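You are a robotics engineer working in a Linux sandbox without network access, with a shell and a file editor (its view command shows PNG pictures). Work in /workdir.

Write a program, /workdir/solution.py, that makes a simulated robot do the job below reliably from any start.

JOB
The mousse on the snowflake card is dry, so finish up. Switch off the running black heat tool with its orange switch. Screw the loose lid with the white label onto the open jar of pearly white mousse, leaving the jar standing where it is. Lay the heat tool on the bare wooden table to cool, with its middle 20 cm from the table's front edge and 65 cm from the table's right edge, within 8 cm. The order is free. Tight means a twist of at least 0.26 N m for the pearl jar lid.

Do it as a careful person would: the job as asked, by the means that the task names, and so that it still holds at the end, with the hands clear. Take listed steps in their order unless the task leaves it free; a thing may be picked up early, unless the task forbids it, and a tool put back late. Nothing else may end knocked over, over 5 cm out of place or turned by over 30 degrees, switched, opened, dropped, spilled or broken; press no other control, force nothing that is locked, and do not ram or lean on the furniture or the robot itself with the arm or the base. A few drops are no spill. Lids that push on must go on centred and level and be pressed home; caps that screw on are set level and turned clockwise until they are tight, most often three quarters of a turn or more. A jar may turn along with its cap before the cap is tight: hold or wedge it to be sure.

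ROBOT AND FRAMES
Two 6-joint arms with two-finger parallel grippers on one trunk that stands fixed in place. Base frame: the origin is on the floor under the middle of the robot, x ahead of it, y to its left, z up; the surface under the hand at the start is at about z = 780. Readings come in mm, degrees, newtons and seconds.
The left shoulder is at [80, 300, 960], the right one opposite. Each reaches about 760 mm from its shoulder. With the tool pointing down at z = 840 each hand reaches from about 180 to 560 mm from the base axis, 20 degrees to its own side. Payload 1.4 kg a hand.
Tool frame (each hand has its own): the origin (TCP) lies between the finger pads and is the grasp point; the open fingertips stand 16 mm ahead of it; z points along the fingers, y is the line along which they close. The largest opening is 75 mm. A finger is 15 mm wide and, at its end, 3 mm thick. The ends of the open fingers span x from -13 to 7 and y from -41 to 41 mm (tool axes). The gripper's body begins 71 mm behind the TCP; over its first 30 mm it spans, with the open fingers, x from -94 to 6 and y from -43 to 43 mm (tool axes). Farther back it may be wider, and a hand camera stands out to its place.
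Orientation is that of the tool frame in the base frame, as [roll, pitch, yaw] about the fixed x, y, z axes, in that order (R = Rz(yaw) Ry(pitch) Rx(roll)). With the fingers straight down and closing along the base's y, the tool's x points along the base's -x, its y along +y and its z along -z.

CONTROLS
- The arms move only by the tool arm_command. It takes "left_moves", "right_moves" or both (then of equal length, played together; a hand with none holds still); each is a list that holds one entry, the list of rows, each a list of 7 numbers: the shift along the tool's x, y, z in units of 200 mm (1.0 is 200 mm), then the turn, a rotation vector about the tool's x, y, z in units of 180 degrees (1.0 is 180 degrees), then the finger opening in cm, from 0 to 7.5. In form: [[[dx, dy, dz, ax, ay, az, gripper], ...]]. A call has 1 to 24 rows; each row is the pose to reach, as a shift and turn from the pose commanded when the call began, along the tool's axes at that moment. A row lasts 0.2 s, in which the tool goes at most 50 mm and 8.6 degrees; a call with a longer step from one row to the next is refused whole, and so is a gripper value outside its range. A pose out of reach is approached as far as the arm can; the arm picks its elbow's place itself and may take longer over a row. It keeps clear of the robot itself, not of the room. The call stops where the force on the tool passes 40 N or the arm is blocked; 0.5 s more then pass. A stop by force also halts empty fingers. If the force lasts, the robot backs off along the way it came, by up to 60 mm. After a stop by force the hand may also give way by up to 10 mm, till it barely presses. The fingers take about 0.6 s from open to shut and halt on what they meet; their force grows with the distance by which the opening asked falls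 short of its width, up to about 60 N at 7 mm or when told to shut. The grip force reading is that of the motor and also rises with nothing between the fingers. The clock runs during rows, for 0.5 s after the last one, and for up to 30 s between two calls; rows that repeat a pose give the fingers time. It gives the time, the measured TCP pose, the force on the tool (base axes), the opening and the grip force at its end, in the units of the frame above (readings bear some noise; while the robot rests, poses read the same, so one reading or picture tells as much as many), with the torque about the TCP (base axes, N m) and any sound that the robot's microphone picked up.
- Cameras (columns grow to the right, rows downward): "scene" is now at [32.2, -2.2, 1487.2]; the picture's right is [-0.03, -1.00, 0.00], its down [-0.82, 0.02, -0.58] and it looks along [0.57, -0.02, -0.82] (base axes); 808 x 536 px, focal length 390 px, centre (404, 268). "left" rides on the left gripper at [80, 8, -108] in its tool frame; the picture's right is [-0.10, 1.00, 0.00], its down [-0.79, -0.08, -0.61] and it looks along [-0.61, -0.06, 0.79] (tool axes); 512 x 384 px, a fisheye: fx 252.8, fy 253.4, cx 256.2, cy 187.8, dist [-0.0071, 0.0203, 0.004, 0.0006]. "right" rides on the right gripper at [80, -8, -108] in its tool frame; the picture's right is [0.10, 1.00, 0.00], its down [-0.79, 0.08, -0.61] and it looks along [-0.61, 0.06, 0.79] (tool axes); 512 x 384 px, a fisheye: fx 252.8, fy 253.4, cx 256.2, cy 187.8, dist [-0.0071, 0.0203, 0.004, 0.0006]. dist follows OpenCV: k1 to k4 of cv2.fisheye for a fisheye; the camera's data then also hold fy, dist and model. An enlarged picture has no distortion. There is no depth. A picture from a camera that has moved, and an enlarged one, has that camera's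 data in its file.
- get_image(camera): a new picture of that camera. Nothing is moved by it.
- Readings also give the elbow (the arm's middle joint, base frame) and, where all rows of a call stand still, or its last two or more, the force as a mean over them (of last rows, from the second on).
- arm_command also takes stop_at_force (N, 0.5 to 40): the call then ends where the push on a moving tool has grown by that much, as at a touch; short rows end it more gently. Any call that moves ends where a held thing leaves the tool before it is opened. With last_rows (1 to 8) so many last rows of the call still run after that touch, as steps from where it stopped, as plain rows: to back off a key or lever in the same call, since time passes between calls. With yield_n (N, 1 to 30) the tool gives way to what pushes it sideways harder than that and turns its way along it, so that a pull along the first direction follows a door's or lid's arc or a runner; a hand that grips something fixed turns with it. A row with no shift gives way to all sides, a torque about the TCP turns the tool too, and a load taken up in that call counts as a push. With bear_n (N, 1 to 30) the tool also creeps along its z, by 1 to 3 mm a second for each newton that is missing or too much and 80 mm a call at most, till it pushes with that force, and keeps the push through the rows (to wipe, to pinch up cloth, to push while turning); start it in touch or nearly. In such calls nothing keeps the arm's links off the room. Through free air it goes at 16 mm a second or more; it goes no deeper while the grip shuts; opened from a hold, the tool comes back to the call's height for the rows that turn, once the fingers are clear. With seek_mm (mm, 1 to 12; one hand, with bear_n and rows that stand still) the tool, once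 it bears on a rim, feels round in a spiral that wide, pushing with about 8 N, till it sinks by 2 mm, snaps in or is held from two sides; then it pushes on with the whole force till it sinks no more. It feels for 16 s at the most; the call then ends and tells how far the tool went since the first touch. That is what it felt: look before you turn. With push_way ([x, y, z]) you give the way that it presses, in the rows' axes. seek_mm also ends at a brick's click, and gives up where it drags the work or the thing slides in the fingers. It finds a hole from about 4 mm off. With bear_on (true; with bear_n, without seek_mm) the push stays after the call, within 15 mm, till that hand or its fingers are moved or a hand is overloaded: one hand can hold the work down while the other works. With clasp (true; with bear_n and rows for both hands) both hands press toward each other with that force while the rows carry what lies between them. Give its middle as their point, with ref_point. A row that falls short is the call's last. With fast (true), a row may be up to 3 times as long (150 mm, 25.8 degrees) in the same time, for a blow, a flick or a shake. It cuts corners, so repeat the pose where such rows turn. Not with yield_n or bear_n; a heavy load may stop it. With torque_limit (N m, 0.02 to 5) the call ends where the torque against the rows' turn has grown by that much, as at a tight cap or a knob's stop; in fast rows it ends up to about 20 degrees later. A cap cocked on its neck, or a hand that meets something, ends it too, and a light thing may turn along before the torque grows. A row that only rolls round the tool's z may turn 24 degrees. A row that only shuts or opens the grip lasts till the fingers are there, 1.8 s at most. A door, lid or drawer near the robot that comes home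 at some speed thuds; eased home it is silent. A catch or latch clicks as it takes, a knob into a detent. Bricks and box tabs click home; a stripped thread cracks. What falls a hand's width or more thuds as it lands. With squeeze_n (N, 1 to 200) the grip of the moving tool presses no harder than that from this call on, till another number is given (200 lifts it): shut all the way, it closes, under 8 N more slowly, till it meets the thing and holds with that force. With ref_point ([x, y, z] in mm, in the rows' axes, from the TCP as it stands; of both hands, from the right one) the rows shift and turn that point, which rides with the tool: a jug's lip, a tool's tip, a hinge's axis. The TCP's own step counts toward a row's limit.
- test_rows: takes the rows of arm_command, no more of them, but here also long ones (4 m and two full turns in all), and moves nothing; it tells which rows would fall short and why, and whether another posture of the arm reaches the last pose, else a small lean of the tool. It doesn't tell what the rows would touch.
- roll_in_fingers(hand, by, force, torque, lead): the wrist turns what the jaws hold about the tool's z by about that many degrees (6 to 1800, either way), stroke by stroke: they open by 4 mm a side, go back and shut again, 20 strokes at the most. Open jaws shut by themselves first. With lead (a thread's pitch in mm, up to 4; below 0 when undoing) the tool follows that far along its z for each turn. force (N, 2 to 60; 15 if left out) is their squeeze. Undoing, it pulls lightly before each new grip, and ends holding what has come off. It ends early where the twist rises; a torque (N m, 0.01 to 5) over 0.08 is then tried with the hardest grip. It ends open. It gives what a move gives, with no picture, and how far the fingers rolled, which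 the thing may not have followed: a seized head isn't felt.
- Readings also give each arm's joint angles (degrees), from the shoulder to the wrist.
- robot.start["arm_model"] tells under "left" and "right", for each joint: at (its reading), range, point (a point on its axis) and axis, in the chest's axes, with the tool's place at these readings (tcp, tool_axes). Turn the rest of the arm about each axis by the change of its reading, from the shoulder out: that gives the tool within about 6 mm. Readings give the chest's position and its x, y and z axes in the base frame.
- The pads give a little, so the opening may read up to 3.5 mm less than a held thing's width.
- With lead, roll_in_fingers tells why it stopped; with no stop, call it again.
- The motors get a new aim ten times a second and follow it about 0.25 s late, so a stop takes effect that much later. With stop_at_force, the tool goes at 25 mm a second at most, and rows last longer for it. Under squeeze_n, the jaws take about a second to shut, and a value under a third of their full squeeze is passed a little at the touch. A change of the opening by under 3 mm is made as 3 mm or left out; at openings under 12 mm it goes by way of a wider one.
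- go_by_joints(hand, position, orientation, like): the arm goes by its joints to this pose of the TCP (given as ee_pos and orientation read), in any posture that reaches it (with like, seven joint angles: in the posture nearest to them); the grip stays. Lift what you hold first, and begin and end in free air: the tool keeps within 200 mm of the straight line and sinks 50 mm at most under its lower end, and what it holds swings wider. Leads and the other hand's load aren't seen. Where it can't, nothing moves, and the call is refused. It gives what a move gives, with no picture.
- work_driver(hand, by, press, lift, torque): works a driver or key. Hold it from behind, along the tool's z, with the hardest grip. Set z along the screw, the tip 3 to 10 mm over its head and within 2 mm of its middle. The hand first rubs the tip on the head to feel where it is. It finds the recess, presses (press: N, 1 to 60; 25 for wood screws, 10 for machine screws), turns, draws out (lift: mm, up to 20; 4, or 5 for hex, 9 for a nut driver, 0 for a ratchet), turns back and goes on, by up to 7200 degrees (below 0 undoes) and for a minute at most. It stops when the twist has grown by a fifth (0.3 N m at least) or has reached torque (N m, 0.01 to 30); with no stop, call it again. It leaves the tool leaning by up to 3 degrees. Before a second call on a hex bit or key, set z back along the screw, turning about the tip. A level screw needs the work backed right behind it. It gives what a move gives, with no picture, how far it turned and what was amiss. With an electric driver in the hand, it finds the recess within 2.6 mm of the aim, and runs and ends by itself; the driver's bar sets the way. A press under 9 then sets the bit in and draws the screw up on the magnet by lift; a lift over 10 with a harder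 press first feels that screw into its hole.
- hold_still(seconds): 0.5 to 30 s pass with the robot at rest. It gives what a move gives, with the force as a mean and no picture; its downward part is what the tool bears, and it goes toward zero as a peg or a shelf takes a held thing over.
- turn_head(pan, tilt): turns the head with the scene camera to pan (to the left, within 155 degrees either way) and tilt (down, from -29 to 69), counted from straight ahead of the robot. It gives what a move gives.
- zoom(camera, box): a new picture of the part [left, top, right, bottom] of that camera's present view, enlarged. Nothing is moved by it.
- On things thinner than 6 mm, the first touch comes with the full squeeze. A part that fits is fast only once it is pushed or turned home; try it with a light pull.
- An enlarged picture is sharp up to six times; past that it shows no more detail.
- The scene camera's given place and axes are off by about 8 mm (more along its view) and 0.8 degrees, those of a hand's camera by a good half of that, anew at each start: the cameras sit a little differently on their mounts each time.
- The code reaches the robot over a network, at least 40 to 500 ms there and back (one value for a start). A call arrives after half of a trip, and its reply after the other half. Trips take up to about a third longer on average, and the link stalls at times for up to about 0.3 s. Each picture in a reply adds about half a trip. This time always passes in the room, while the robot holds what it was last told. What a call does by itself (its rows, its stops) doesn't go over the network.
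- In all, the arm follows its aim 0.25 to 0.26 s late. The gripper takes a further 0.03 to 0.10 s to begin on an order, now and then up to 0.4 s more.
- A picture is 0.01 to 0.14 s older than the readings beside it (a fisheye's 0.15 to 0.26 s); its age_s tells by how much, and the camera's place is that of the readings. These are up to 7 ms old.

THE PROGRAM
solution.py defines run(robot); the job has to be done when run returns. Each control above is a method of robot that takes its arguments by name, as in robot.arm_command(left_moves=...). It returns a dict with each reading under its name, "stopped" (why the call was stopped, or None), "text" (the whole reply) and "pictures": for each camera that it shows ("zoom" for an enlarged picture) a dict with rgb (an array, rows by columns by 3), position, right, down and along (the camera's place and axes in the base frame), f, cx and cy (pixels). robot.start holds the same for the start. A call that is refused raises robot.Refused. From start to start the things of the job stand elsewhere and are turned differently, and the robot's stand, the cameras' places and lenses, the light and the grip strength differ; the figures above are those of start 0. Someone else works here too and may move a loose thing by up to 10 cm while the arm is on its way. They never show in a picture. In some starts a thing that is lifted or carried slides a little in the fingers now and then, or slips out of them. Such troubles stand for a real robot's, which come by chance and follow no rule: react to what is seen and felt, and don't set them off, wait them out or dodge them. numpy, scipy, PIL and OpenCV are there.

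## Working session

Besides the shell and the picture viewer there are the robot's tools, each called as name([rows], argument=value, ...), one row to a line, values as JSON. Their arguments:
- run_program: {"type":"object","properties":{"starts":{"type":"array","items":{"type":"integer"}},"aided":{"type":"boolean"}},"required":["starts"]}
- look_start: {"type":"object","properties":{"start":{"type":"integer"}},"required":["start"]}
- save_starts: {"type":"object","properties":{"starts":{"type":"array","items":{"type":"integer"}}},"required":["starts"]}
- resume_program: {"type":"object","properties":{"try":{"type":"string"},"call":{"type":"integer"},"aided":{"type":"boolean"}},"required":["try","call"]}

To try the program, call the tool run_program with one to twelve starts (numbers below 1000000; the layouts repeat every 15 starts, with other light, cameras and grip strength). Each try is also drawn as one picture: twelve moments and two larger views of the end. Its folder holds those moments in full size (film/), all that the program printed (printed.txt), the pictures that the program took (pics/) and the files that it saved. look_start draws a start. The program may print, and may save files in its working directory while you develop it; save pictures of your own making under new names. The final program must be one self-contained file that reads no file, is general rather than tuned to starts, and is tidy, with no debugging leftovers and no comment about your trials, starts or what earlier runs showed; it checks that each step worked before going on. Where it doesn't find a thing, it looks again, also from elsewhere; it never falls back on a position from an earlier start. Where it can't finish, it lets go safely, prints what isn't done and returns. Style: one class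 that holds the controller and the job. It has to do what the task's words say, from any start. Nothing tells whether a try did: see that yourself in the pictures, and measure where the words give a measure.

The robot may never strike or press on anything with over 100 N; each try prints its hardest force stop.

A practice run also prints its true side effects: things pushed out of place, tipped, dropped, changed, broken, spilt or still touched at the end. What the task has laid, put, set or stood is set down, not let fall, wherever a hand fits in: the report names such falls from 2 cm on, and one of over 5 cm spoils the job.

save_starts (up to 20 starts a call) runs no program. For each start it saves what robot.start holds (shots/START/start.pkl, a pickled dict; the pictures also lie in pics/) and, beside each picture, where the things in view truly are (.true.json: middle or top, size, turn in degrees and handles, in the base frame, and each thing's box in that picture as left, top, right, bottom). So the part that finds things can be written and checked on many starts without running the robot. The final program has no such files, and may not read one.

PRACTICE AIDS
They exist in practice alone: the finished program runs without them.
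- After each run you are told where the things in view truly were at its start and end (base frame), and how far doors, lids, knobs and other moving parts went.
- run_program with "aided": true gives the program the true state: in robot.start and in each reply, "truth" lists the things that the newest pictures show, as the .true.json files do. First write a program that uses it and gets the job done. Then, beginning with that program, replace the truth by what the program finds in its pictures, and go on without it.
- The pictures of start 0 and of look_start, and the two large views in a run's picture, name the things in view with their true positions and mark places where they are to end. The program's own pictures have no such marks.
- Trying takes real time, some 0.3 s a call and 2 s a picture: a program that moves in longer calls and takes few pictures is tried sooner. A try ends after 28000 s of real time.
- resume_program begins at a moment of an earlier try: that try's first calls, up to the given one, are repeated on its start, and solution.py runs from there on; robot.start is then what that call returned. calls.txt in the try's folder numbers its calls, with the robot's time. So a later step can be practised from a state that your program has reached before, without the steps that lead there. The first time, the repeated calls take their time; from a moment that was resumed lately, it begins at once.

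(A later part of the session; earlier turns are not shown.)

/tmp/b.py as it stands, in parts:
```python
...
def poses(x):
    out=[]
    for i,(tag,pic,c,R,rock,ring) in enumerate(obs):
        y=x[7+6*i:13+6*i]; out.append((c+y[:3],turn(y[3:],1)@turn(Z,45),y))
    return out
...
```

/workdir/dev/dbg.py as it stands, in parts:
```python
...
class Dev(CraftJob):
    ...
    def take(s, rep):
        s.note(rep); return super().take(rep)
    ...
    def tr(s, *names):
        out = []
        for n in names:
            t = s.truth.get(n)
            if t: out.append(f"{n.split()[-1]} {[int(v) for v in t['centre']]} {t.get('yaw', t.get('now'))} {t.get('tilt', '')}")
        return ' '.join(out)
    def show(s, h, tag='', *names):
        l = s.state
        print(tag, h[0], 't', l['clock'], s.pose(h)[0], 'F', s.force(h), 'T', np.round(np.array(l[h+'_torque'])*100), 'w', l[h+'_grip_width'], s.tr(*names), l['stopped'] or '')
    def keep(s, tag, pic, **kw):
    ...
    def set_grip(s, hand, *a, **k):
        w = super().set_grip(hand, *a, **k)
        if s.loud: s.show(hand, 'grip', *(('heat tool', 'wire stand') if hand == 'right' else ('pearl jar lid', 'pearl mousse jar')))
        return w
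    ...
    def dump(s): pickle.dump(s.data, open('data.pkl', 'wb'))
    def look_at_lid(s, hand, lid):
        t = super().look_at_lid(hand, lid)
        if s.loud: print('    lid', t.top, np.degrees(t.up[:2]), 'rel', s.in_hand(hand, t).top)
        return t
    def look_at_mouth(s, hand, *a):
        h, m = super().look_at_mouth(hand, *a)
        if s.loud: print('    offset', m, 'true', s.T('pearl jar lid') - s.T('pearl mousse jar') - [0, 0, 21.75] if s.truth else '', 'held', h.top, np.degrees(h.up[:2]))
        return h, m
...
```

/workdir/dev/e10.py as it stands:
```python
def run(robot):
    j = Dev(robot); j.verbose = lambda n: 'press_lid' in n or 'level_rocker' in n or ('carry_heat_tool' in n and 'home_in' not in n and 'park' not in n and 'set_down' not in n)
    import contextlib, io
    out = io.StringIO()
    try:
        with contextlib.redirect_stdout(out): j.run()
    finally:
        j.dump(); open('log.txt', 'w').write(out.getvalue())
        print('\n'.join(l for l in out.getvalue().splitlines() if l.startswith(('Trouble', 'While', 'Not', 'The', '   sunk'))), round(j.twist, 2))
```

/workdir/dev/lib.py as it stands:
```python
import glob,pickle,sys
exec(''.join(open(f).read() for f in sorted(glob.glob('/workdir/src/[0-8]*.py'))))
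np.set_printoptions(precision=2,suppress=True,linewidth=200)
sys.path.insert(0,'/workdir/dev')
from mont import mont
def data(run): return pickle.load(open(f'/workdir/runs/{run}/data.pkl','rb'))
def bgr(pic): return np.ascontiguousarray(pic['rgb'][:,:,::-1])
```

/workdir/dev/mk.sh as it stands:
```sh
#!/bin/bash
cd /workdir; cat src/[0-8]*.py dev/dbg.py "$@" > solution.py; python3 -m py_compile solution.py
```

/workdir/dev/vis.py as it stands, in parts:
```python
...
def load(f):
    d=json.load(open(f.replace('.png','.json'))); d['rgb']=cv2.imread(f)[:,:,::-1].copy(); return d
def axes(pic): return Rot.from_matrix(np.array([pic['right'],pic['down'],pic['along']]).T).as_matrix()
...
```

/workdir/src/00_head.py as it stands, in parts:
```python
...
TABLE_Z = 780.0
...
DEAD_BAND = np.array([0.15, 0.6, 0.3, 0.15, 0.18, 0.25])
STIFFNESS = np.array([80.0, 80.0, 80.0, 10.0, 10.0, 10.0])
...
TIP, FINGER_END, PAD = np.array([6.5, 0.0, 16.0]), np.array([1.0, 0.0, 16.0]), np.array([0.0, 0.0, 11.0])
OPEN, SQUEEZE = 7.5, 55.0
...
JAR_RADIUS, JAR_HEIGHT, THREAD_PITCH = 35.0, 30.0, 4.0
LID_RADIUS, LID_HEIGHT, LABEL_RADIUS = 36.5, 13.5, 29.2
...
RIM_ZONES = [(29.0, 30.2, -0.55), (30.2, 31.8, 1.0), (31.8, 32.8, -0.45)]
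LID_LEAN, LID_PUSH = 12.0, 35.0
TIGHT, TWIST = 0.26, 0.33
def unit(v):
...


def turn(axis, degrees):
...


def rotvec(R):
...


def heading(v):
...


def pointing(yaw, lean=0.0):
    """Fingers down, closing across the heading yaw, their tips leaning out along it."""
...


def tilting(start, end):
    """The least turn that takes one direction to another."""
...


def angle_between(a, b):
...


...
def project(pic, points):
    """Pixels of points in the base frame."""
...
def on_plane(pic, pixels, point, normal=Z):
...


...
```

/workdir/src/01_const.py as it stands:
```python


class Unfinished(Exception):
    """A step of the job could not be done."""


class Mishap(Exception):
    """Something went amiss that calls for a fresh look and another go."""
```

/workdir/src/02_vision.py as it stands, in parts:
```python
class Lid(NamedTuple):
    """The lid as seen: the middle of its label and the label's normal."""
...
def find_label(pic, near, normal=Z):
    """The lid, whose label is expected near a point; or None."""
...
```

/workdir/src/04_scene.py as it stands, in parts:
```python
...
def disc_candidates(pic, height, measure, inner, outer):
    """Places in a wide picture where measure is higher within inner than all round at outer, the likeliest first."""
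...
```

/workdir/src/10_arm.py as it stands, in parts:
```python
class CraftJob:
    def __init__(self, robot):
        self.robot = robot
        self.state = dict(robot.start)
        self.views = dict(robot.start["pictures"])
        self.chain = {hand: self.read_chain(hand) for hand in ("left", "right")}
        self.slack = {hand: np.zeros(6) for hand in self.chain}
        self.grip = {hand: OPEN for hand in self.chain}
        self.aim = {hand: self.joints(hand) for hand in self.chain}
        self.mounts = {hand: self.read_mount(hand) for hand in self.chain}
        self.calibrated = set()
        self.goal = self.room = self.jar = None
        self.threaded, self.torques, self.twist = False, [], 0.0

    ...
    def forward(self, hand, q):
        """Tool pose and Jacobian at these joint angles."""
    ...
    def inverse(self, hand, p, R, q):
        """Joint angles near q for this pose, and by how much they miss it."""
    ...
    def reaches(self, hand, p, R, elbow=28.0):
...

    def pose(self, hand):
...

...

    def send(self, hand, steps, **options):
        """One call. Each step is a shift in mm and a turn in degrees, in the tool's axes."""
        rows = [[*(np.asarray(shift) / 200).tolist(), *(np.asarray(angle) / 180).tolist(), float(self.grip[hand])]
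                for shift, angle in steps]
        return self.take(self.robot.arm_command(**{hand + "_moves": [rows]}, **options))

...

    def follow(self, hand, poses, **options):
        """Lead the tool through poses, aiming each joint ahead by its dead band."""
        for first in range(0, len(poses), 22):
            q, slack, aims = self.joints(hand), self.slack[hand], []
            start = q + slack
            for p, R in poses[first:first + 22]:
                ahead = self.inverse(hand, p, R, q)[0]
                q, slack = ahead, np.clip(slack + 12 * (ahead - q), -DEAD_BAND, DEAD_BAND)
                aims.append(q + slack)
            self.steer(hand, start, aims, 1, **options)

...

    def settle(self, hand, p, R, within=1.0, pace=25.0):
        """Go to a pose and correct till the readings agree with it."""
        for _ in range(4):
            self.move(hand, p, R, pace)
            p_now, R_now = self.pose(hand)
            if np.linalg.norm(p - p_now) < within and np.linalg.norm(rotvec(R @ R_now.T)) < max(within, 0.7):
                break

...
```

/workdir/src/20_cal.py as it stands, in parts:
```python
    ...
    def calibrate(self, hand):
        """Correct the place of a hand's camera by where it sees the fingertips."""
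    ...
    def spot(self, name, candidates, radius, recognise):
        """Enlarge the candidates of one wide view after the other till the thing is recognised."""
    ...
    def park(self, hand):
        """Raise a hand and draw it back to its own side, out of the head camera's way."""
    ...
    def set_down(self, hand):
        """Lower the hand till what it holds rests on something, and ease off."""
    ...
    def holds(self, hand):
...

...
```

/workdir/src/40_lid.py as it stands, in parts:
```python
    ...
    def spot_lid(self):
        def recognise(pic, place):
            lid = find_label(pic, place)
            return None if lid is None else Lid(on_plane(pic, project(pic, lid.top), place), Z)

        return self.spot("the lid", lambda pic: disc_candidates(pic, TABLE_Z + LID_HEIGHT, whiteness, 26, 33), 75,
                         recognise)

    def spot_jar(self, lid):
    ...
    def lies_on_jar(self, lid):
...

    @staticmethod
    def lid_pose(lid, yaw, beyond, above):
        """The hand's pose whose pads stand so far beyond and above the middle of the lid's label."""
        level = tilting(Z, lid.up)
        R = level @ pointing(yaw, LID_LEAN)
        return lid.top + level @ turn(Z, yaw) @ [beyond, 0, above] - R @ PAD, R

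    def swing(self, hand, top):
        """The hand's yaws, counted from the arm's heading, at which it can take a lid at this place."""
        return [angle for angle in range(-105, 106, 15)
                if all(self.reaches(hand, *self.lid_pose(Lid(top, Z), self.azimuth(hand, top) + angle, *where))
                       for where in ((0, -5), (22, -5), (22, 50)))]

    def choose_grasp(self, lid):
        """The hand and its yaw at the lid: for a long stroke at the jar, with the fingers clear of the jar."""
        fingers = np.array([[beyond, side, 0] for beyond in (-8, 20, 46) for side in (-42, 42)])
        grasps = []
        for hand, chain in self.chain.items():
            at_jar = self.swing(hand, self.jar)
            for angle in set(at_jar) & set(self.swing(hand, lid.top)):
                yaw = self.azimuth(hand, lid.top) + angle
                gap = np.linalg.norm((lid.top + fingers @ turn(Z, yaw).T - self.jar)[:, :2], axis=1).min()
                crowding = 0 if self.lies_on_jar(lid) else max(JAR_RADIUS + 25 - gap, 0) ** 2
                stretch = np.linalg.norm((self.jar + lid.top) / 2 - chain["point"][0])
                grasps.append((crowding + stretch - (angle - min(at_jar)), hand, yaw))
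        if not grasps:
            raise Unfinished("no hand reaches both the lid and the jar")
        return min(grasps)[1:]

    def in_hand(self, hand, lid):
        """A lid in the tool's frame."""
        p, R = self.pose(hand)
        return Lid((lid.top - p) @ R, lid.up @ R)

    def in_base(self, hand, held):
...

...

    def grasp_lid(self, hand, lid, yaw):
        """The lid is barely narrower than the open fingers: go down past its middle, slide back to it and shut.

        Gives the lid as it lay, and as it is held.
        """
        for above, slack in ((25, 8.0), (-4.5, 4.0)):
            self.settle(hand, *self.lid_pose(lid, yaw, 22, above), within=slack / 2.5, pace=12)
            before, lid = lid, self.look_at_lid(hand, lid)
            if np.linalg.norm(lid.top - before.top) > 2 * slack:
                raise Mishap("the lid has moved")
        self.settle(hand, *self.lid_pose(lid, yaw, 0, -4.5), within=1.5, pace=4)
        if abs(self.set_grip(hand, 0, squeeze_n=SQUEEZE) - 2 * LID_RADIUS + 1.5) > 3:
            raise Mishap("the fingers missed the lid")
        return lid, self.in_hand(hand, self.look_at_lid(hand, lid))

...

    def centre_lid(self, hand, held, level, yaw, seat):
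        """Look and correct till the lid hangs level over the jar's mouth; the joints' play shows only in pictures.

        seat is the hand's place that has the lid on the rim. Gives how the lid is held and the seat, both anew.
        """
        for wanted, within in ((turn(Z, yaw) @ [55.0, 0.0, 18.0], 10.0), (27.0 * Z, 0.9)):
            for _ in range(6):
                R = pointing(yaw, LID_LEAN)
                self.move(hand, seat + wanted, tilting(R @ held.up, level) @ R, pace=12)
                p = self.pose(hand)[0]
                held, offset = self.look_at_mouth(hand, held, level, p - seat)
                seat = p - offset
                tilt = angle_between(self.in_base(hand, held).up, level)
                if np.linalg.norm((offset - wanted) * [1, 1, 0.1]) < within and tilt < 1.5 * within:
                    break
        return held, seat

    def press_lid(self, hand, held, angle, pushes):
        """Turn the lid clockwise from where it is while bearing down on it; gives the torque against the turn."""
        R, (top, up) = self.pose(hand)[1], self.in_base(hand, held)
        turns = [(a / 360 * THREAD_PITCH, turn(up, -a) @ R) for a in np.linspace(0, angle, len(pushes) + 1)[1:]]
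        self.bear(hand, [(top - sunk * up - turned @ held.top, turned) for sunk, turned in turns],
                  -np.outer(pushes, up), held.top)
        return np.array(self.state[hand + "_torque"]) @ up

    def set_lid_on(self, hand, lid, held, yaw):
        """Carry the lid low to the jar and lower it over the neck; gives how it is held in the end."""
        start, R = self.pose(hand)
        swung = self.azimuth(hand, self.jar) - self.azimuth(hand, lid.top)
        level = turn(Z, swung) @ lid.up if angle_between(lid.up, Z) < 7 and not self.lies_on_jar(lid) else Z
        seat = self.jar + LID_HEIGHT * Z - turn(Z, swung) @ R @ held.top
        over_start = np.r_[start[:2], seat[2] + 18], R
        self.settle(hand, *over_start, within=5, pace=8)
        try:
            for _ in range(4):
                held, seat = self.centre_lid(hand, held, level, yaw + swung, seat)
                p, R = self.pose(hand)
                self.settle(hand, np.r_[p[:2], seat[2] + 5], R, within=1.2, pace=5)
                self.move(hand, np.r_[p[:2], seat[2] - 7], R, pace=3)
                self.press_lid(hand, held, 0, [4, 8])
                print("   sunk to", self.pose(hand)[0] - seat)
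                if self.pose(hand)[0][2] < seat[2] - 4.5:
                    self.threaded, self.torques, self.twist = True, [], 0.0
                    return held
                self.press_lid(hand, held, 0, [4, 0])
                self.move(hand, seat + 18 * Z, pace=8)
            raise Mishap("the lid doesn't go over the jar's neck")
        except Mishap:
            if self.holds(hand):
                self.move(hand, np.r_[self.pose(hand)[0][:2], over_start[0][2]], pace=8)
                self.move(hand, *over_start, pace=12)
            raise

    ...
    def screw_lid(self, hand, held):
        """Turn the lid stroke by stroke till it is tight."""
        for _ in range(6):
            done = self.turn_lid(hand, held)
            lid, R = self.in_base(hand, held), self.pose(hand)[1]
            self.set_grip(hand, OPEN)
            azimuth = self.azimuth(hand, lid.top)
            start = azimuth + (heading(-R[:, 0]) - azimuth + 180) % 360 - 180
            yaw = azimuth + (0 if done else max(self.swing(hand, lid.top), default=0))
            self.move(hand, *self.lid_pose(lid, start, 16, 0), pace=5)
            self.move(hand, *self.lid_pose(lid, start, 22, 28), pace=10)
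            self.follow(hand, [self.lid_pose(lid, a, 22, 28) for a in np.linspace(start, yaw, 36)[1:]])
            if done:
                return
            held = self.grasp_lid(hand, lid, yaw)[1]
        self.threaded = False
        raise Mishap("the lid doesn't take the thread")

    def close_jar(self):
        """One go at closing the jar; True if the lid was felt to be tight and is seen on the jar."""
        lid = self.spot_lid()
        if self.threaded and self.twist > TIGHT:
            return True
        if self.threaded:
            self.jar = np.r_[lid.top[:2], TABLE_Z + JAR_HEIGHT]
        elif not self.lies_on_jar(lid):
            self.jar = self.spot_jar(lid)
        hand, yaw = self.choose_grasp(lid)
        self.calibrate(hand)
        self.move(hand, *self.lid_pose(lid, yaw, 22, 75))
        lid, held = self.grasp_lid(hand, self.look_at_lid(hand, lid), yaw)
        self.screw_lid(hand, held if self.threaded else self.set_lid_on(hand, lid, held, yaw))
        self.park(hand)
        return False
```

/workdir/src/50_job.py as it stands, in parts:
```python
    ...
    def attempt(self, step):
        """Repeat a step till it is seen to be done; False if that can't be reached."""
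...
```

View /tmp/m.png

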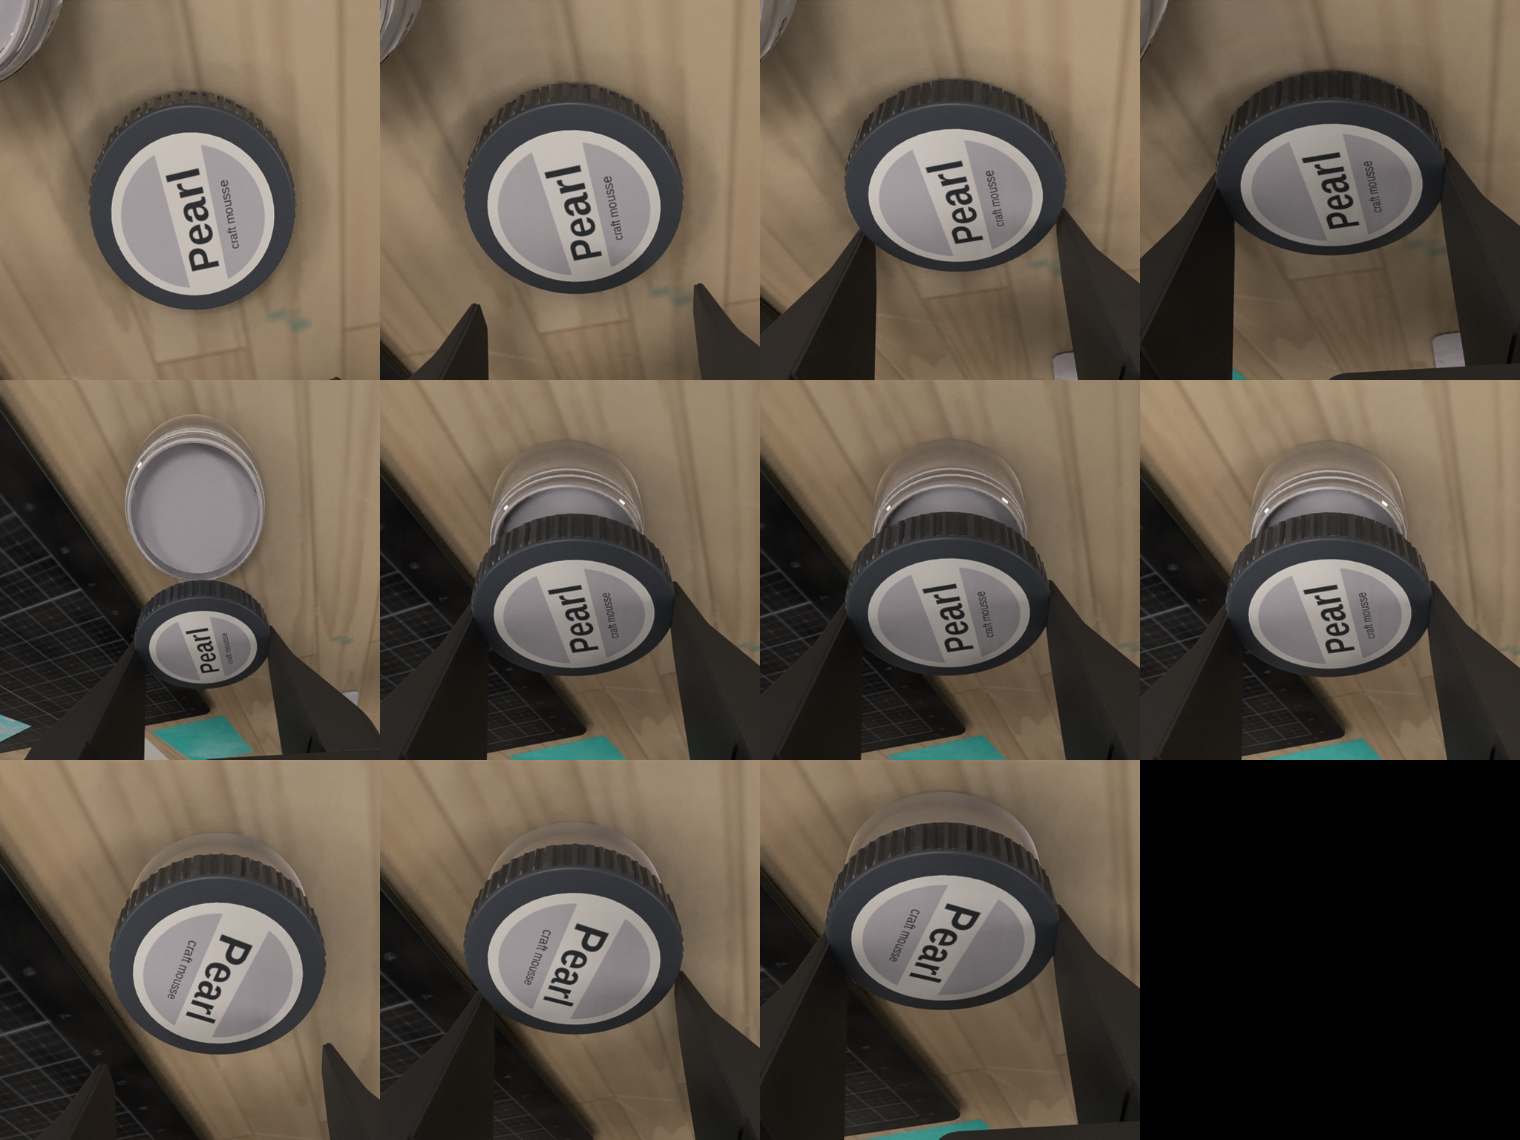

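```bash
cd /workdir && cp -r src src_ctx3 && python3 - <<'E'
import re
p='src/10_arm.py'; s=open(p).read()
old=s[s.index("    def send(self"):s.index("    def follow(self")]
new='''    def moves(self, hand, steps):
        """The rows of a call. Each step is a shift in mm and a turn in degrees, in the tool's axes."""
        return {hand + "_moves": [[[*(np.asarray(shift) / 200).tolist(), *(np.asarray(angle) / 180).tolist(),
                                    float(self.grip[hand])] for shift, angle in steps]]}

    def send(self, hand, steps, **options):
        return self.take(self.robot.arm_command(**self.moves(hand, steps), **options))

    def steps(self, hand, start, aims):
        p0, R0, _ = self.forward(hand, start)
        return [((p - p0) @ R0, rotvec(R0.T @ R)) for p, R, _ in (self.forward(hand, aim) for aim in aims)]

    def allows(self, hand, aims):
        """Whether the robot would take these aims; it refuses those that lie too near its own body."""
        return "fall short" not in self.robot.test_rows(**self.moves(hand, self.steps(hand, self.aim[hand], aims)))["text"]

    def steer(self, hand, start, aims, rest):
        """Send the joints' aims on from start through aims; a stop is a mishap."""
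        stopped = self.send(hand, self.steps(hand, start, aims + aims[-1:] * rest))["stopped"]
        self.aim[hand] = self.joints(hand) if stopped else aims[-1]
        self.slack[hand] = np.clip(self.aim[hand] - self.joints(hand), -DEAD_BAND, DEAD_BAND)
        if stopped:
            raise Mishap(f"the {hand} hand was stopped: {stopped}")

'''
s=s.replace(old,new)
old=s[s.index("    def follow(self"):s.index("    def settle(self")]
new='''    def follow(self, hand, poses):
        """Lead the tool through poses, aiming each joint ahead by its dead band."""
        for first in range(0, len(poses), 22):
            q, slack, aims = self.joints(hand), self.slack[hand], []
            start = q + slack
            for p, R in poses[first:first + 22]:
                ahead = self.inverse(hand, p, R, q)[0]
                q, slack = ahead, np.clip(slack + 12 * (ahead - q), -DEAD_BAND, DEAD_BAND)
                aims.append(q + slack)
            self.steer(hand, start, aims, 1)

    def strained(self, hand, q, force, torque):
        """The aims by which the soft joints, standing at q, make the tool exert a force and a torque (N mm)."""
        return q + np.degrees(self.forward(hand, q)[2].T @ np.r_[force, torque / 200] / 1000 / STIFFNESS)

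    def bear(self, hand, poses, forces, point):
        """Lead the tool through poses while a point of it exerts these forces."""
        q, aims = self.joints(hand), []
        for (p, R), force in zip(poses, forces):
            q = self.inverse(hand, p, R, q)[0]
            aims.append(self.strained(hand, q, force, np.cross(R @ point, force)))
        if not self.allows(hand, aims):
            raise Cramped(f"the {hand} arm has no room to push")
        self.steer(hand, self.aim[hand], aims, 3)

    def relax(self, hand):
        """Take a felt load off an arm by drawing the joints' aims back to where the joints are."""
        for _ in range(3):
            if np.linalg.norm(self.force(hand)) > 8:
                q = self.joints(hand)
                aim = self.strained(hand, q, -self.force(hand), -1000 * np.array(self.state[hand + "_torque"]))
                self.steer(hand, aim, list(np.linspace(aim, q, 7)[1:]), 3)

    def move(self, hand, p, R=None, pace=25.0):
        """Go straight to a pose, at most pace mm a row."""
        p0, R0 = self.pose(hand)
        angle = np.zeros(3) if R is None else rotvec(R @ R0.T)
        count = int(max(np.linalg.norm(p - p0) / pace, np.linalg.norm(angle) / 6.0)) + 1
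        shares = np.arange(1, count + 1) / count
        self.follow(hand, [(p0 + s * (p - p0), turn(angle, s) @ R0) for s in shares])

'''
s=s.replace(old,new)
s=s.replace("self.threaded, self.torques, self.twist = False, [], 0.0","self.seated, self.turned, self.torques, self.twist = False, 0, [], 0.0")
open(p,'w').write(s)

p='src/01_const.py'; s=open(p).read()
s+='''

class Cramped(Mishap):
    """A push was not begun because the arm's aim would lie in the robot's own body."""
'''
open(p,'w').write(s)

p='src/20_cal.py'; s=open(p).read()
s=s.replace('''        if self.holds(hand):
            self.set_down(hand)
''','''        self.relax(hand)
        if self.holds(hand):
            self.set_down(hand)
''')
open(p,'w').write(s)

p='src/40_lid.py'; s=open(p).read()
old=s[s.index("    @staticmethod\n    def lid_pose"):s.index("    def in_hand(")]
new='''    @staticmethod
    def lid_pose(lid, yaw, lean, beyond, above):
        """The hand's pose whose pads stand so far beyond and above the middle of the lid's label."""
        level = tilting(Z, lid.up)
        R = level @ pointing(yaw, lean)
        return lid.top + level @ turn(Z, yaw) @ [beyond, 0, above] - R @ PAD, R

    def reaches_lid(self, hand, lid, yaw, lean):
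        return all(self.reaches(hand, *self.lid_pose(lid, yaw, lean, *where)) for where in ((0, -5), (22, -5), (22, 50)))

    def choose_grasp(self, lid):
        """The hand that carries the lid, and its yaw there, with the fingers clear of the jar."""
        fingers = np.array([[beyond, side, 0] for beyond in (-8, 20, 46) for side in (-42, 42)])
        grasps = []
        for hand, angle in itertools.product(self.chain, range(-105, 106, 15)):
            if all(self.reaches_lid(hand, Lid(top, Z), self.azimuth(hand, top) + angle, LID_LEAN)
                   for top in (lid.top, self.jar)):
                yaw = self.azimuth(hand, lid.top) + angle
                gap = np.linalg.norm((lid.top + fingers @ turn(Z, yaw).T - self.jar)[:, :2], axis=1).min()
                crowding = 0 if self.lies_on_jar(lid) else max(JAR_RADIUS + 25 - gap, 0) ** 2
                stretch = np.linalg.norm((self.jar + lid.top) / 2 - self.chain[hand]["point"][0])
                grasps.append((crowding + stretch + abs(angle - 15), hand, yaw))
        if not grasps:
            raise Unfinished("no hand reaches both the lid and the jar")
        return min(grasps)[1:]

'''
s=s.replace(old,new)
old=s[s.index("    def grasp_lid("):s.index("    def look_at_mouth(")]
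new='''    def grasp_lid(self, hand, lid, yaw, lean):
        """The lid is barely narrower than the open fingers: go down past its middle, slide back to it and shut.

        Gives the lid as it lay, and as it is held.
        """
        for above, within in ((22, 3.0), (-4.5, 1.5)):
            for _ in range(3):
                self.settle(hand, *self.lid_pose(lid, yaw, lean, 22, above), within=within, pace=10)
                before, lid = lid, self.look_at_lid(hand, lid)
                shift = np.linalg.norm(lid.top - before.top)
                if shift > 8 * within:
                    raise Mishap("the lid has moved")
                if shift < 1.5 * within:
                    break
        self.settle(hand, *self.lid_pose(lid, yaw, lean, 0, -4.5), within=1.5, pace=4)
        if abs(self.set_grip(hand, 0, squeeze_n=SQUEEZE) - 2 * LID_RADIUS + 1.5) > 3:
            raise Mishap("the fingers missed the lid")
        return lid, self.in_hand(hand, self.look_at_lid(hand, lid))

    def release_lid(self, hand, held):
        """Open the fingers, slide them off the lid and raise them; gives the lid and the hand's yaw."""
        lid, R = self.in_base(hand, held), self.pose(hand)[1]
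        self.set_grip(hand, OPEN)
        p, away = self.pose(hand)[0], unit(np.cross(R[:, 1], lid.up))
        self.move(hand, p + 16 * away + 4 * lid.up, R, pace=5)
        self.move(hand, p + 22 * away + 30 * lid.up, R, pace=10)
        return lid

'''
s=s.replace(old,new)
old=s[s.index("    def centre_lid("):]
new='''    def centre_lid(self, hand, held, level, yaw, seat):
        """Look and correct till the lid hangs level over the jar's mouth.

        The joints' play shows only in pictures, so the lid comes to each look from above, as it will to the jar.
        seat is the hand's place that has the lid on the rim. Gives how the lid is held and the seat, both anew.
        """
        for wanted, within in ((turn(Z, yaw) @ [55.0, 0.0, 18.0], 10.0), (25.0 * Z, 1.2)):
            for _ in range(5):
                R = pointing(yaw, LID_LEAN)
                R = tilting(R @ held.up, level) @ R
                self.move(hand, seat + wanted + 14 * Z, R, pace=12)
                self.move(hand, seat + wanted, R, pace=5)
                p = self.pose(hand)[0]
                held, offset = self.look_at_mouth(hand, held, level, p - seat)
                seat = p - offset
                tilt = angle_between(self.in_base(hand, held).up, level)
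                if np.linalg.norm((offset - wanted) * [1, 1, 0.1]) < within and tilt < within:
                    break
        return held, seat

    def press_lid(self, hand, held, angle, pushes):
        """Turn the lid clockwise from where it is while bearing down on it; gives the torque against the turn."""
        R, (top, up) = self.pose(hand)[1], self.in_base(hand, held)
        turns = [(a / 360 * THREAD_PITCH, turn(up, -a) @ R) for a in np.linspace(0, angle, len(pushes) + 1)[1:]]
        self.bear(hand, [(top - sunk * up - turned @ held.top, turned) for sunk, turned in turns],
                  -np.outer(pushes, up), held.top)
        return -np.array(self.state[hand + "_torque"]) @ self.pose(hand)[1][:, 2]

    def lower_lid(self, hand, held, seat):
        """Lower the centred lid; True if it sinks over the jar's neck."""
        R = self.pose(hand)[1]
        self.move(hand, seat + 5 * Z, R, pace=5)
        self.move(hand, seat - 7 * Z, R, pace=3)
        self.press_lid(hand, held, 0, [4, 8])
        print("   sunk to", self.pose(hand)[0] - seat)
        sunk = self.pose(hand)[0][2] < seat[2] - 4.5
        if sunk:
            self.press_lid(hand, held, 25, [10] * 5)
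        self.press_lid(hand, held, 0, [4, 0])
        return sunk

    def set_lid_on(self, lid):
        """Carry the lid low to the jar, lower it over the neck and start it on the thread."""
        hand, yaw = self.choose_grasp(lid)
        self.calibrate(hand)
        self.move(hand, *self.lid_pose(lid, yaw, LID_LEAN, 22, 75))
        lid, held = self.grasp_lid(hand, self.look_at_lid(hand, lid), yaw, LID_LEAN)
        start, R = self.pose(hand)
        swung = self.azimuth(hand, self.jar) - self.azimuth(hand, lid.top)
        level = turn(Z, swung) @ lid.up if angle_between(lid.up, Z) < 7 and not self.lies_on_jar(lid) else Z
        seat = self.jar + LID_HEIGHT * Z - turn(Z, swung) @ R @ held.top
        over_start = np.r_[start[:2], seat[2] + 22], R
        self.settle(hand, *over_start, within=5, pace=8)
        try:
            for _ in range(4):
                held, seat = self.centre_lid(hand, held, level, yaw + swung, seat)
                if self.lower_lid(hand, held, seat):
                    break
                self.move(hand, seat + 18 * Z, pace=8)
            else:
                raise Mishap("the lid doesn't go over the jar's neck")
        except Mishap:
            if self.holds(hand):
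                self.move(hand, np.r_[self.pose(hand)[0][:2], over_start[0][2]], pace=8)
                self.move(hand, *over_start, pace=12)
            raise
        self.seated, self.turned, self.torques, self.twist = True, 0, [], 0.0
        self.release_lid(hand, held)
        self.park(hand)

    def stroke_yaws(self, hand, lid):
        """The longest run of yaws, in the order of turning, at which a hand can take the lid and bear down on it."""
        azimuth, runs = self.azimuth(hand, lid.top), [[]]

        def joints(yaw, above):
            return self.inverse(hand, *self.lid_pose(lid, yaw, 0, 0, above), self.chain[hand]["at"])[0]

        for yaw in azimuth + np.arange(105, -106, -15):
            pushing = self.strained(hand, joints(yaw, -12) , -(LID_PUSH + 8) * lid.up, np.zeros(3))
            if self.reaches_lid(hand, lid, yaw, 0) and self.allows(hand, [joints(azimuth, 30), joints(yaw, 30), pushing]):
                runs[-1].append(yaw)
            else:
                runs.append([])
        return max(runs, key=len)

    def turn_lid(self, hand, held):
        """One stroke. The push keeps the jar from turning along. True once the lid has gone as far as it will."""
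        push, tightened = LID_PUSH - 6, 0
        self.press_lid(hand, held, 0, np.linspace(8, push, 5))
        while self.twist < TWIST and tightened < 40:
            (p, R), up = self.pose(hand), self.in_base(hand, held).up
            if not self.reaches(hand, p, turn(up, -15) @ R):
                break
            push = min(push + 0.7 * (LID_PUSH - self.force(hand) @ up), LID_PUSH + 10)
            angle = 15 if self.twist < 0.08 else 5
            try:
                self.torques.append(self.press_lid(hand, held, angle, [push] * 3))
            except Cramped:
                break
            self.turned += angle
            self.twist = self.torques[-1] - np.median(self.torques[:8])
            tightened = tightened + angle if self.twist > 0.08 else 0
        self.press_lid(hand, held, -10 * self.twist, np.linspace(push, 0, 6)[1:])
        return self.twist >= TWIST or tightened >= 40

    def screw_lid(self, lid):
        """Turn the lid stroke by stroke till it is tight, with the hand upright so that only its last joint turns."""
        hand = max(self.chain, key=lambda side: min(len(self.stroke_yaws(side, lid)), 10)
                   - np.linalg.norm(lid.top - self.chain[side]["point"][0]) / 100)
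        self.calibrate(hand)
        self.move(hand, *self.lid_pose(lid, self.azimuth(hand, lid.top), 0, 22, 60))
        done = False
        while not done:
            lid = self.look_at_lid(hand, lid)
            yaws = self.stroke_yaws(hand, lid)
            print("   yaws", hand, np.round(yaws[:1]), len(yaws))
            if len(yaws) < 2:
                raise Unfinished("no hand has room to turn the lid")
            self.swing(hand, lid, yaws[0])
            held = self.grasp_lid(hand, lid, yaws[0], 0)[1]
            done = self.turn_lid(hand, held)
            lid = self.release_lid(hand, held)
            if self.turned > 600:
                self.seated = False
                raise Mishap("the lid doesn't take the thread")
        self.swing(hand, lid, self.azimuth(hand, lid.top))
        self.park(hand)

    def swing(self, hand, lid, yaw):
        """Turn the open hand above the lid, the way that its last joint allows."""
        azimuth = self.azimuth(hand, lid.top)
        start = azimuth + (heading(-self.pose(hand)[1][:, 0]) - azimuth + 180) % 360 - 180
        self.move(hand, *self.lid_pose(lid, start, 0, 22, 30))
        self.follow(hand, [self.lid_pose(lid, a, 0, 22, 30) for a in np.linspace(start, yaw, int(abs(yaw - start) / 7) + 2)[1:]])

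    def close_jar(self):
        """One go at closing the jar; True if the lid was felt to be tight and is seen on the jar."""
        lid = self.spot_lid()
        if self.seated and self.twist > TIGHT:
            return True
        if self.seated:
            self.jar = np.r_[lid.top[:2], TABLE_Z + JAR_HEIGHT]
            self.screw_lid(lid)
        else:
            if not self.lies_on_jar(lid):
                self.jar = self.spot_jar(lid)
            self.set_lid_on(lid)
        return False
'''
s=s.replace(old,new)
s=s.replace('''        def recognise(pic, place):
            lid = find_label(pic, place)
            return None if lid is None else Lid(on_plane(pic, project(pic, lid.top), place), Z)

        return self.spot("the lid", lambda pic: disc_candidates(pic, TABLE_Z + LID_HEIGHT, whiteness, 26, 33), 75,
                         recognise)
''','''        height = TABLE_Z + (JAR_HEIGHT + 5 if self.seated else LID_HEIGHT)

        def recognise(pic, place):
            lid = find_label(pic, place)
            return None if lid is None else Lid(on_plane(pic, project(pic, lid.top), place), Z)

        return self.spot("the lid", lambda pic: disc_candidates(pic, height, whiteness, 26, 33), 75, recognise)
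''')
open(p,'w').write(s)

p='dev/dbg.py'; s=open(p).read()
s=s.replace('''l[h+'_grip_width'], s.tr(*names)''','''l[h+'_grip_width'], 'tz', round(-np.array(l[h+'_torque'])@s.pose(h)[1][:,2],2), 'z', np.degrees(s.pose(h)[1][:2,2]), s.tr(*names)''')
s=s.replace("*(('heat tool', 'wire stand') if hand == 'right' else ('pearl jar lid', 'pearl mousse jar'))","*(('heat tool', 'wire stand') if s.jar is None else ('pearl jar lid', 'pearl mousse jar'))")
s=s.replace("'wire stand') if hand == 'right' else ('pearl","'wire stand') if s.jar is None else ('pearl")
s=s.replace("[-34:]","[-24:]")
open(p,'w').write(s)
E
cat > dev/e13.py <<'E'
def run(robot):
    j = Dev(robot); j.verbose = lambda n: 'press_lid' in n or 'relax' in n
    import contextlib, io
    out = io.StringIO()
    try:
        with contextlib.redirect_stdout(out): print('The result', j.attempt(j.close_jar))
    finally:
        j.dump(); open('log.txt', 'w').write(out.getvalue())
        print('\n'.join(l for l in out.getvalue().splitlines() if l.startswith(('Trouble', 'While', 'Not', 'The', '   sunk', '   yaws'))), round(j.twist, 2))
E
dev/mk.sh dev/e13.py; python3 - <<'E'
import sys; sys.path.insert(0,'/workdir/dev')
from lib import *
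import pickle
st=pickle.load(open('/workdir/shots/0/start.pkl','rb'))
class Rb: start=st
j=CraftJob(Rb)
c=j.chain['left']; print(c['point'],c['axis'],c['tcp'],c['range'])
R=pointing(30,12); print(np.cross(R[:,1],Z), turn(Z,30)@X)
E
```

```text
[[  60.1  299.9  919.2]
 [  80.1  299.8  960.1]
 [ 198.9  299.7 1195.9]
 [ 441.   299.3 1125.3]
 [ 480.7  299.3 1051.4]
 [ 441.2  299.1 1016. ]] [[ 0.    0.   -1.  ]
 [ 0.    1.    0.  ]
 [ 0.    1.    0.  ]
 [ 0.    1.    0.  ]
 [ 1.   -0.    0.  ]
 [-0.    0.01  1.  ]] [397.5 298.5 884.9] [[-148.  173.]
 [ -88.  118.]
 [   2.  175.]
 [ -88.   88.]
 [   2.  178.]
 [-118.  118.]]
[ 0.87  0.5  -0.  ] [0.87 0.5  0.  ]
```

```bash
cd /workdir && python3 - <<'E'
import re
p='src/40_lid.py'; s=open(p).read()
s=s.replace("def lid_pose(lid, yaw, lean, beyond, above)","def lid_pose(lid, yaw, beyond, above)").replace("R = level @ pointing(yaw, lean)","R = level @ pointing(yaw, LID_LEAN)")
s=s.replace("def reaches_lid(self, hand, lid, yaw, lean)","def reaches_lid(self, hand, lid, yaw)").replace("self.lid_pose(lid, yaw, lean, ","self.lid_pose(lid, yaw, ")
s=s.replace(" + angle, LID_LEAN)"," + angle)").replace("def grasp_lid(self, hand, lid, yaw, lean)","def grasp_lid(self, hand, lid, yaw)")
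s=s.replace("self.lid_pose(lid, yaw, LID_LEAN, 22, 75)","self.lid_pose(lid, yaw, 22, 75)").replace("self.look_at_lid(hand, lid), yaw, LID_LEAN)","self.look_at_lid(hand, lid), yaw)")
s=s.replace("self.lid_pose(lid, yaw, 0, 0, above)","self.lid_pose(lid, yaw, 0, above)").replace("self.reaches_lid(hand, lid, yaw, 0)","self.reaches_lid(hand, lid, yaw)")
s=s.replace("lid.top), 0, 22, 60)","lid.top), 22, 60)").replace("yaws[0], 0)[1]","yaws[0])[1]").replace("start, 0, 22, 30)","start, 22, 30)").replace("lid, a, 0, 22, 30)","lid, a, 22, 30)")
s=s.replace('"""Turn the lid stroke by stroke till it is tight, with the hand upright so that only its last joint turns."""','"""Turn the lid stroke by stroke till it is tight."""')
open(p,'w').write(s)
p='src/00_head.py'; s=open(p).read()
s=s.replace("LID_LEAN, LID_PUSH = 12.0, 35.0","LID_LEAN, LID_PUSH = 10.0, 35.0")
open(p,'w').write(s)
p='dev/dbg.py'; s=open(p).read()
s=s.replace(" 'z', np.degrees(s.pose(h)[1][:2,2]),","")
s+='''    def press_lid(s, hand, held, *a, **k):
        q0 = s.joints(hand); t = super().press_lid(hand, held, *a, **k); q = s.joints(hand)
        J = s.forward(hand, q)[2]; rd = -J.T @ np.r_[s.force(hand), 5 * np.array(s.state[hand + '_torque'])] / 1000
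        s.data.append(dict(tag='press', q0=q0, q=q, aim=s.aim[hand], F=s.force(hand), T=np.array(s.state[hand + '_torque']), held=held, hand=hand, args=a, truth=dict(s.truth)))
        if s.loud: print('        up', np.degrees(s.in_base(hand, held).up[:2]), 'dq', q - q0, 'tau model', np.round(np.radians(s.aim[hand] - q) * STIFFNESS * 100), 'read', np.round(rd * 100))
        return t
'''
open(p,'w').write(s)
E
grep -n "lean\|LEAN" src/40_lid.py; dev/mk.sh dev/e13.py
```

```text
31:        R = level @ pointing(yaw, LID_LEAN)
120:                R = pointing(yaw, LID_LEAN)
```

run_program(starts=[6,0], aided=true)

```text
start 6: the program crashed; ended at 237 s after 193 calls; force stops 0; side effects: none; picture: runs/023_start6/film.png
truly, at the start (base frame, mm): heat tool switch middle [567.0, -103.0, 841.0], turned to 14.0 degrees (shut 0.0, open 14.0); pearl mousse jar middle [439.0, 72.0, 795.0], turned 179.0 degrees; heat tool middle [591.0, -78.0, 813.0], turned 45.0 degrees; craft table middle [652.0, 0.0, 390.0], turned -90.0 degrees; pearl jar lid middle [390.0, 160.0, 787.0], turned -90.0 degrees; craft spatula middle [350.0, 404.0, 786.0], turned -90.0 degrees; plain teal card middle [545.0, 385.0, 780.0], its own corners [[486.0, 451.0, 780.0], [496.0, 311.0, 780.0], [604.0, 319.0, 780.0], [594.0, 459.0, 780.0]], 100% lying open; heat tool cord middle [605.0, -409.0, 788.0]; right tape strip middle [633.0, -132.0, 789.0], turned -90.0 degrees; wire stand middle [632.0, -102.0, 813.0], turned to 0.0 degrees (shut 0.0, open 65.0); white card middle [680.0, 390.0, 780.0], its own corners [[632.0, 464.0, 780.0], [620.0, 325.0, 780.0], [728.0, 316.0, 780.0], [740.0, 455.0, 780.0]], 100% lying open; snowflake stencil middle [627.0, -57.0,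 787.0], turned -84.0 degrees; heat tool plug middle [630.0, -575.0, 828.0], turned -90.0 degrees; left tape strip middle [593.0, 4.0, 789.0], turned -90.0 degrees; teal snowflake card middle [662.0, 46.0, 787.0], its own corners [[575.0, 62.0, 787.0], [668.0, -43.0, 788.0], [748.0, 29.0, 787.0], [656.0, 134.0, 787.0]], 100% lying open; far tape strip middle [713.0, -35.0, 789.0], turned -90.0 degrees
truly, at the end (base frame, mm): heat tool switch middle [567.0, -103.0, 841.0], turned to 14.0 degrees (shut 0.0, open 14.0); pearl mousse jar middle [435.0, 69.0, 795.0], turned 166.0 degrees; heat tool middle [591.0, -78.0, 813.0], turned 45.0 degrees; craft table middle [652.0, 0.0, 390.0], turned -90.0 degrees; craft spatula middle [350.0, 404.0, 786.0], turned -90.0 degrees; heat tool cord middle [605.0, -409.0, 788.0]; plain teal card middle [545.0, 385.0, 780.0], its own corners [[486.0, 451.0, 780.0], [496.0, 311.0, 780.0], [604.0, 319.0, 780.0], [594.0, 459.0, 780.0]], 100% lying open; right tape strip middle [633.0, -132.0, 789.0], turned -90.0 degrees; wire stand middle [632.0, -102.0, 813.0], turned to 0.0 degrees (shut 0.0, open 65.0); snowflake stencil middle [627.0, -57.0, 787.0], turned -84.0 degrees; heat tool plug middle [630.0, -575.0, 828.0], turned -90.0 degrees; left tape strip middle [593.0, 4.0, 789.0], turned -90.0 degrees; pearl jar lid middle [435.0, 69.0, 806.0], turned -12.0 degrees; far tape strip middle [713.0, -35.0, 789.0], turned -90.0 degrees; glass craft mat middle [683.0, -9.0, 783.0], turned -90.0 degrees; white card middle [680.0, 390.0, 780.0], its own corners [[632.0, 464.0, 780.0], [620.0, 325.0, 780.0], [728.0, 316.0, 780.0], [740.0, 455.0, 780.0]], 100% lying open
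truly, parts that move: heat tool switch turns from 0 (shut) to 14 (open) degrees: 14 at the start, 14 to 14 on the way, 14 at the end; wire stand turns from 0 (shut) to 65 (open) degrees: 0 at the start, 0 to 0 on the way, 0 at the end
Traceback (most recent call last):
  File "solution.py", line 1167, in run
    j.dump(); open('log.txt', 'w').write(out.getvalue())
    ~~~~~~^^
  File "solution.py", line 1142, in dump
    def dump(s): pickle.dump(s.data, open('data.pkl', 'wb'))
                 ~~~~~~~~~~~^^^^^^^^^^^^^^^^^^^^^^^^^^^^^^^^
_pickle.PicklingError: Can't pickle <class '<run_path>.Lid'>: import of module '<run_path>' failed

start 0: the program crashed; ended at 187 s after 212 calls; force stops 0; side effects: none; picture: runs/023_start0/film.png
truly, at the start (base frame, mm): heat tool switch middle [567.0, -103.0, 841.0], turned to 14.0 degrees (shut 0.0, open 14.0); pearl mousse jar middle [322.0, 6.0, 795.0], turned 79.0 degrees; heat tool middle [591.0, -78.0, 813.0], turned 45.0 degrees; craft table middle [652.0, 0.0, 390.0], turned -90.0 degrees; pearl jar lid middle [390.0, 160.0, 787.0], turned -90.0 degrees; craft spatula middle [350.0, 404.0, 786.0], turned -90.0 degrees; plain teal card middle [545.0, 385.0, 780.0], its own corners [[486.0, 451.0, 780.0], [496.0, 311.0, 780.0], [604.0, 319.0, 780.0], [594.0, 459.0, 780.0]], 100% lying open; heat tool cord middle [605.0, -409.0, 788.0]; right tape strip middle [633.0, -132.0, 789.0], turned -90.0 degrees; wire stand middle [632.0, -102.0, 813.0], turned to 0.0 degrees (shut 0.0, open 65.0); white card middle [680.0, 390.0, 780.0], its own corners [[632.0, 464.0, 780.0], [620.0, 325.0, 780.0], [728.0, 316.0, 780.0], [740.0, 455.0, 780.0]], 100% lying open; snowflake stencil middle [627.0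, -57.0, 787.0], turned -84.0 degrees; left tape strip middle [593.0, 4.0, 789.0], turned -90.0 degrees; heat tool plug middle [630.0, -575.0, 828.0], turned -90.0 degrees; teal snowflake card middle [662.0, 46.0, 787.0], its own corners [[575.0, 62.0, 787.0], [668.0, -43.0, 788.0], [748.0, 29.0, 787.0], [656.0, 134.0, 787.0]], 100% lying open; far tape strip middle [713.0, -35.0, 789.0], turned -90.0 degrees
truly, at the end (base frame, mm): heat tool switch middle [567.0, -103.0, 841.0], turned to 14.0 degrees (shut 0.0, open 14.0); pearl mousse jar middle [308.0, 11.0, 795.0], turned 57.0 degrees; heat tool middle [591.0, -78.0, 813.0], turned 45.0 degrees; craft table middle [652.0, 0.0, 390.0], turned -90.0 degrees; craft spatula middle [350.0, 404.0, 786.0], turned -90.0 degrees; heat tool cord middle [605.0, -409.0, 788.0]; plain teal card middle [545.0, 385.0, 780.0], its own corners [[486.0, 451.0, 780.0], [496.0, 311.0, 780.0], [604.0, 319.0, 780.0], [594.0, 459.0, 780.0]], 100% lying open; right tape strip middle [633.0, -132.0, 789.0], turned -90.0 degrees; wire stand middle [632.0, -102.0, 813.0], turned to 0.0 degrees (shut 0.0, open 65.0); pearl jar lid middle [308.0, 11.0, 807.0], turned -29.0 degrees; snowflake stencil middle [627.0, -57.0, 787.0], turned -84.0 degrees; heat tool plug middle [630.0, -575.0, 828.0], turned -90.0 degrees; left tape strip middle [593.0, 4.0, 789.0], turned -90.0 degrees; far tape strip middle [713.0, -35.0, 789.0], turned -90.0 degrees; glass craft mat middle [683.0, -9.0, 783.0], turned -90.0 degrees; white card middle [680.0, 390.0, 780.0], its own corners [[632.0, 464.0, 780.0], [620.0, 325.0, 780.0], [728.0, 316.0, 780.0], [740.0, 455.0, 780.0]], 100% lying open
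truly, parts that move: heat tool switch turns from 0 (shut) to 14 (open) degrees: 14 at the start, 14 to 14 on the way, 14 at the end; wire stand turns from 0 (shut) to 65 (open) degrees: 0 at the start, 0 to 0 on the way, 0 at the end
Traceback (most recent call last):
  File "solution.py", line 1167, in run
    j.dump(); open('log.txt', 'w').write(out.getvalue())
    ~~~~~~^^
  File "solution.py", line 1142, in dump
    def dump(s): pickle.dump(s.data, open('data.pkl', 'wb'))
                 ~~~~~~~~~~~^^^^^^^^^^^^^^^^^^^^^^^^^^^^^^^^
_pickle.PicklingError: Can't pickle <class '<run_path>.Lid'>: import of module '<run_path>' failed
```

```bash
cd /workdir && sed -i 's/held=held, hand=hand/held=tuple(held), hand=hand/' dev/dbg.py && sed -i "s/j.dump(); open('log.txt', 'w').write(out.getvalue())/open('log.txt', 'w').write(out.getvalue()); j.dump()/" dev/e13.py dev/e10.py && dev/mk.sh dev/e13.py
```

```text
(no output)
```

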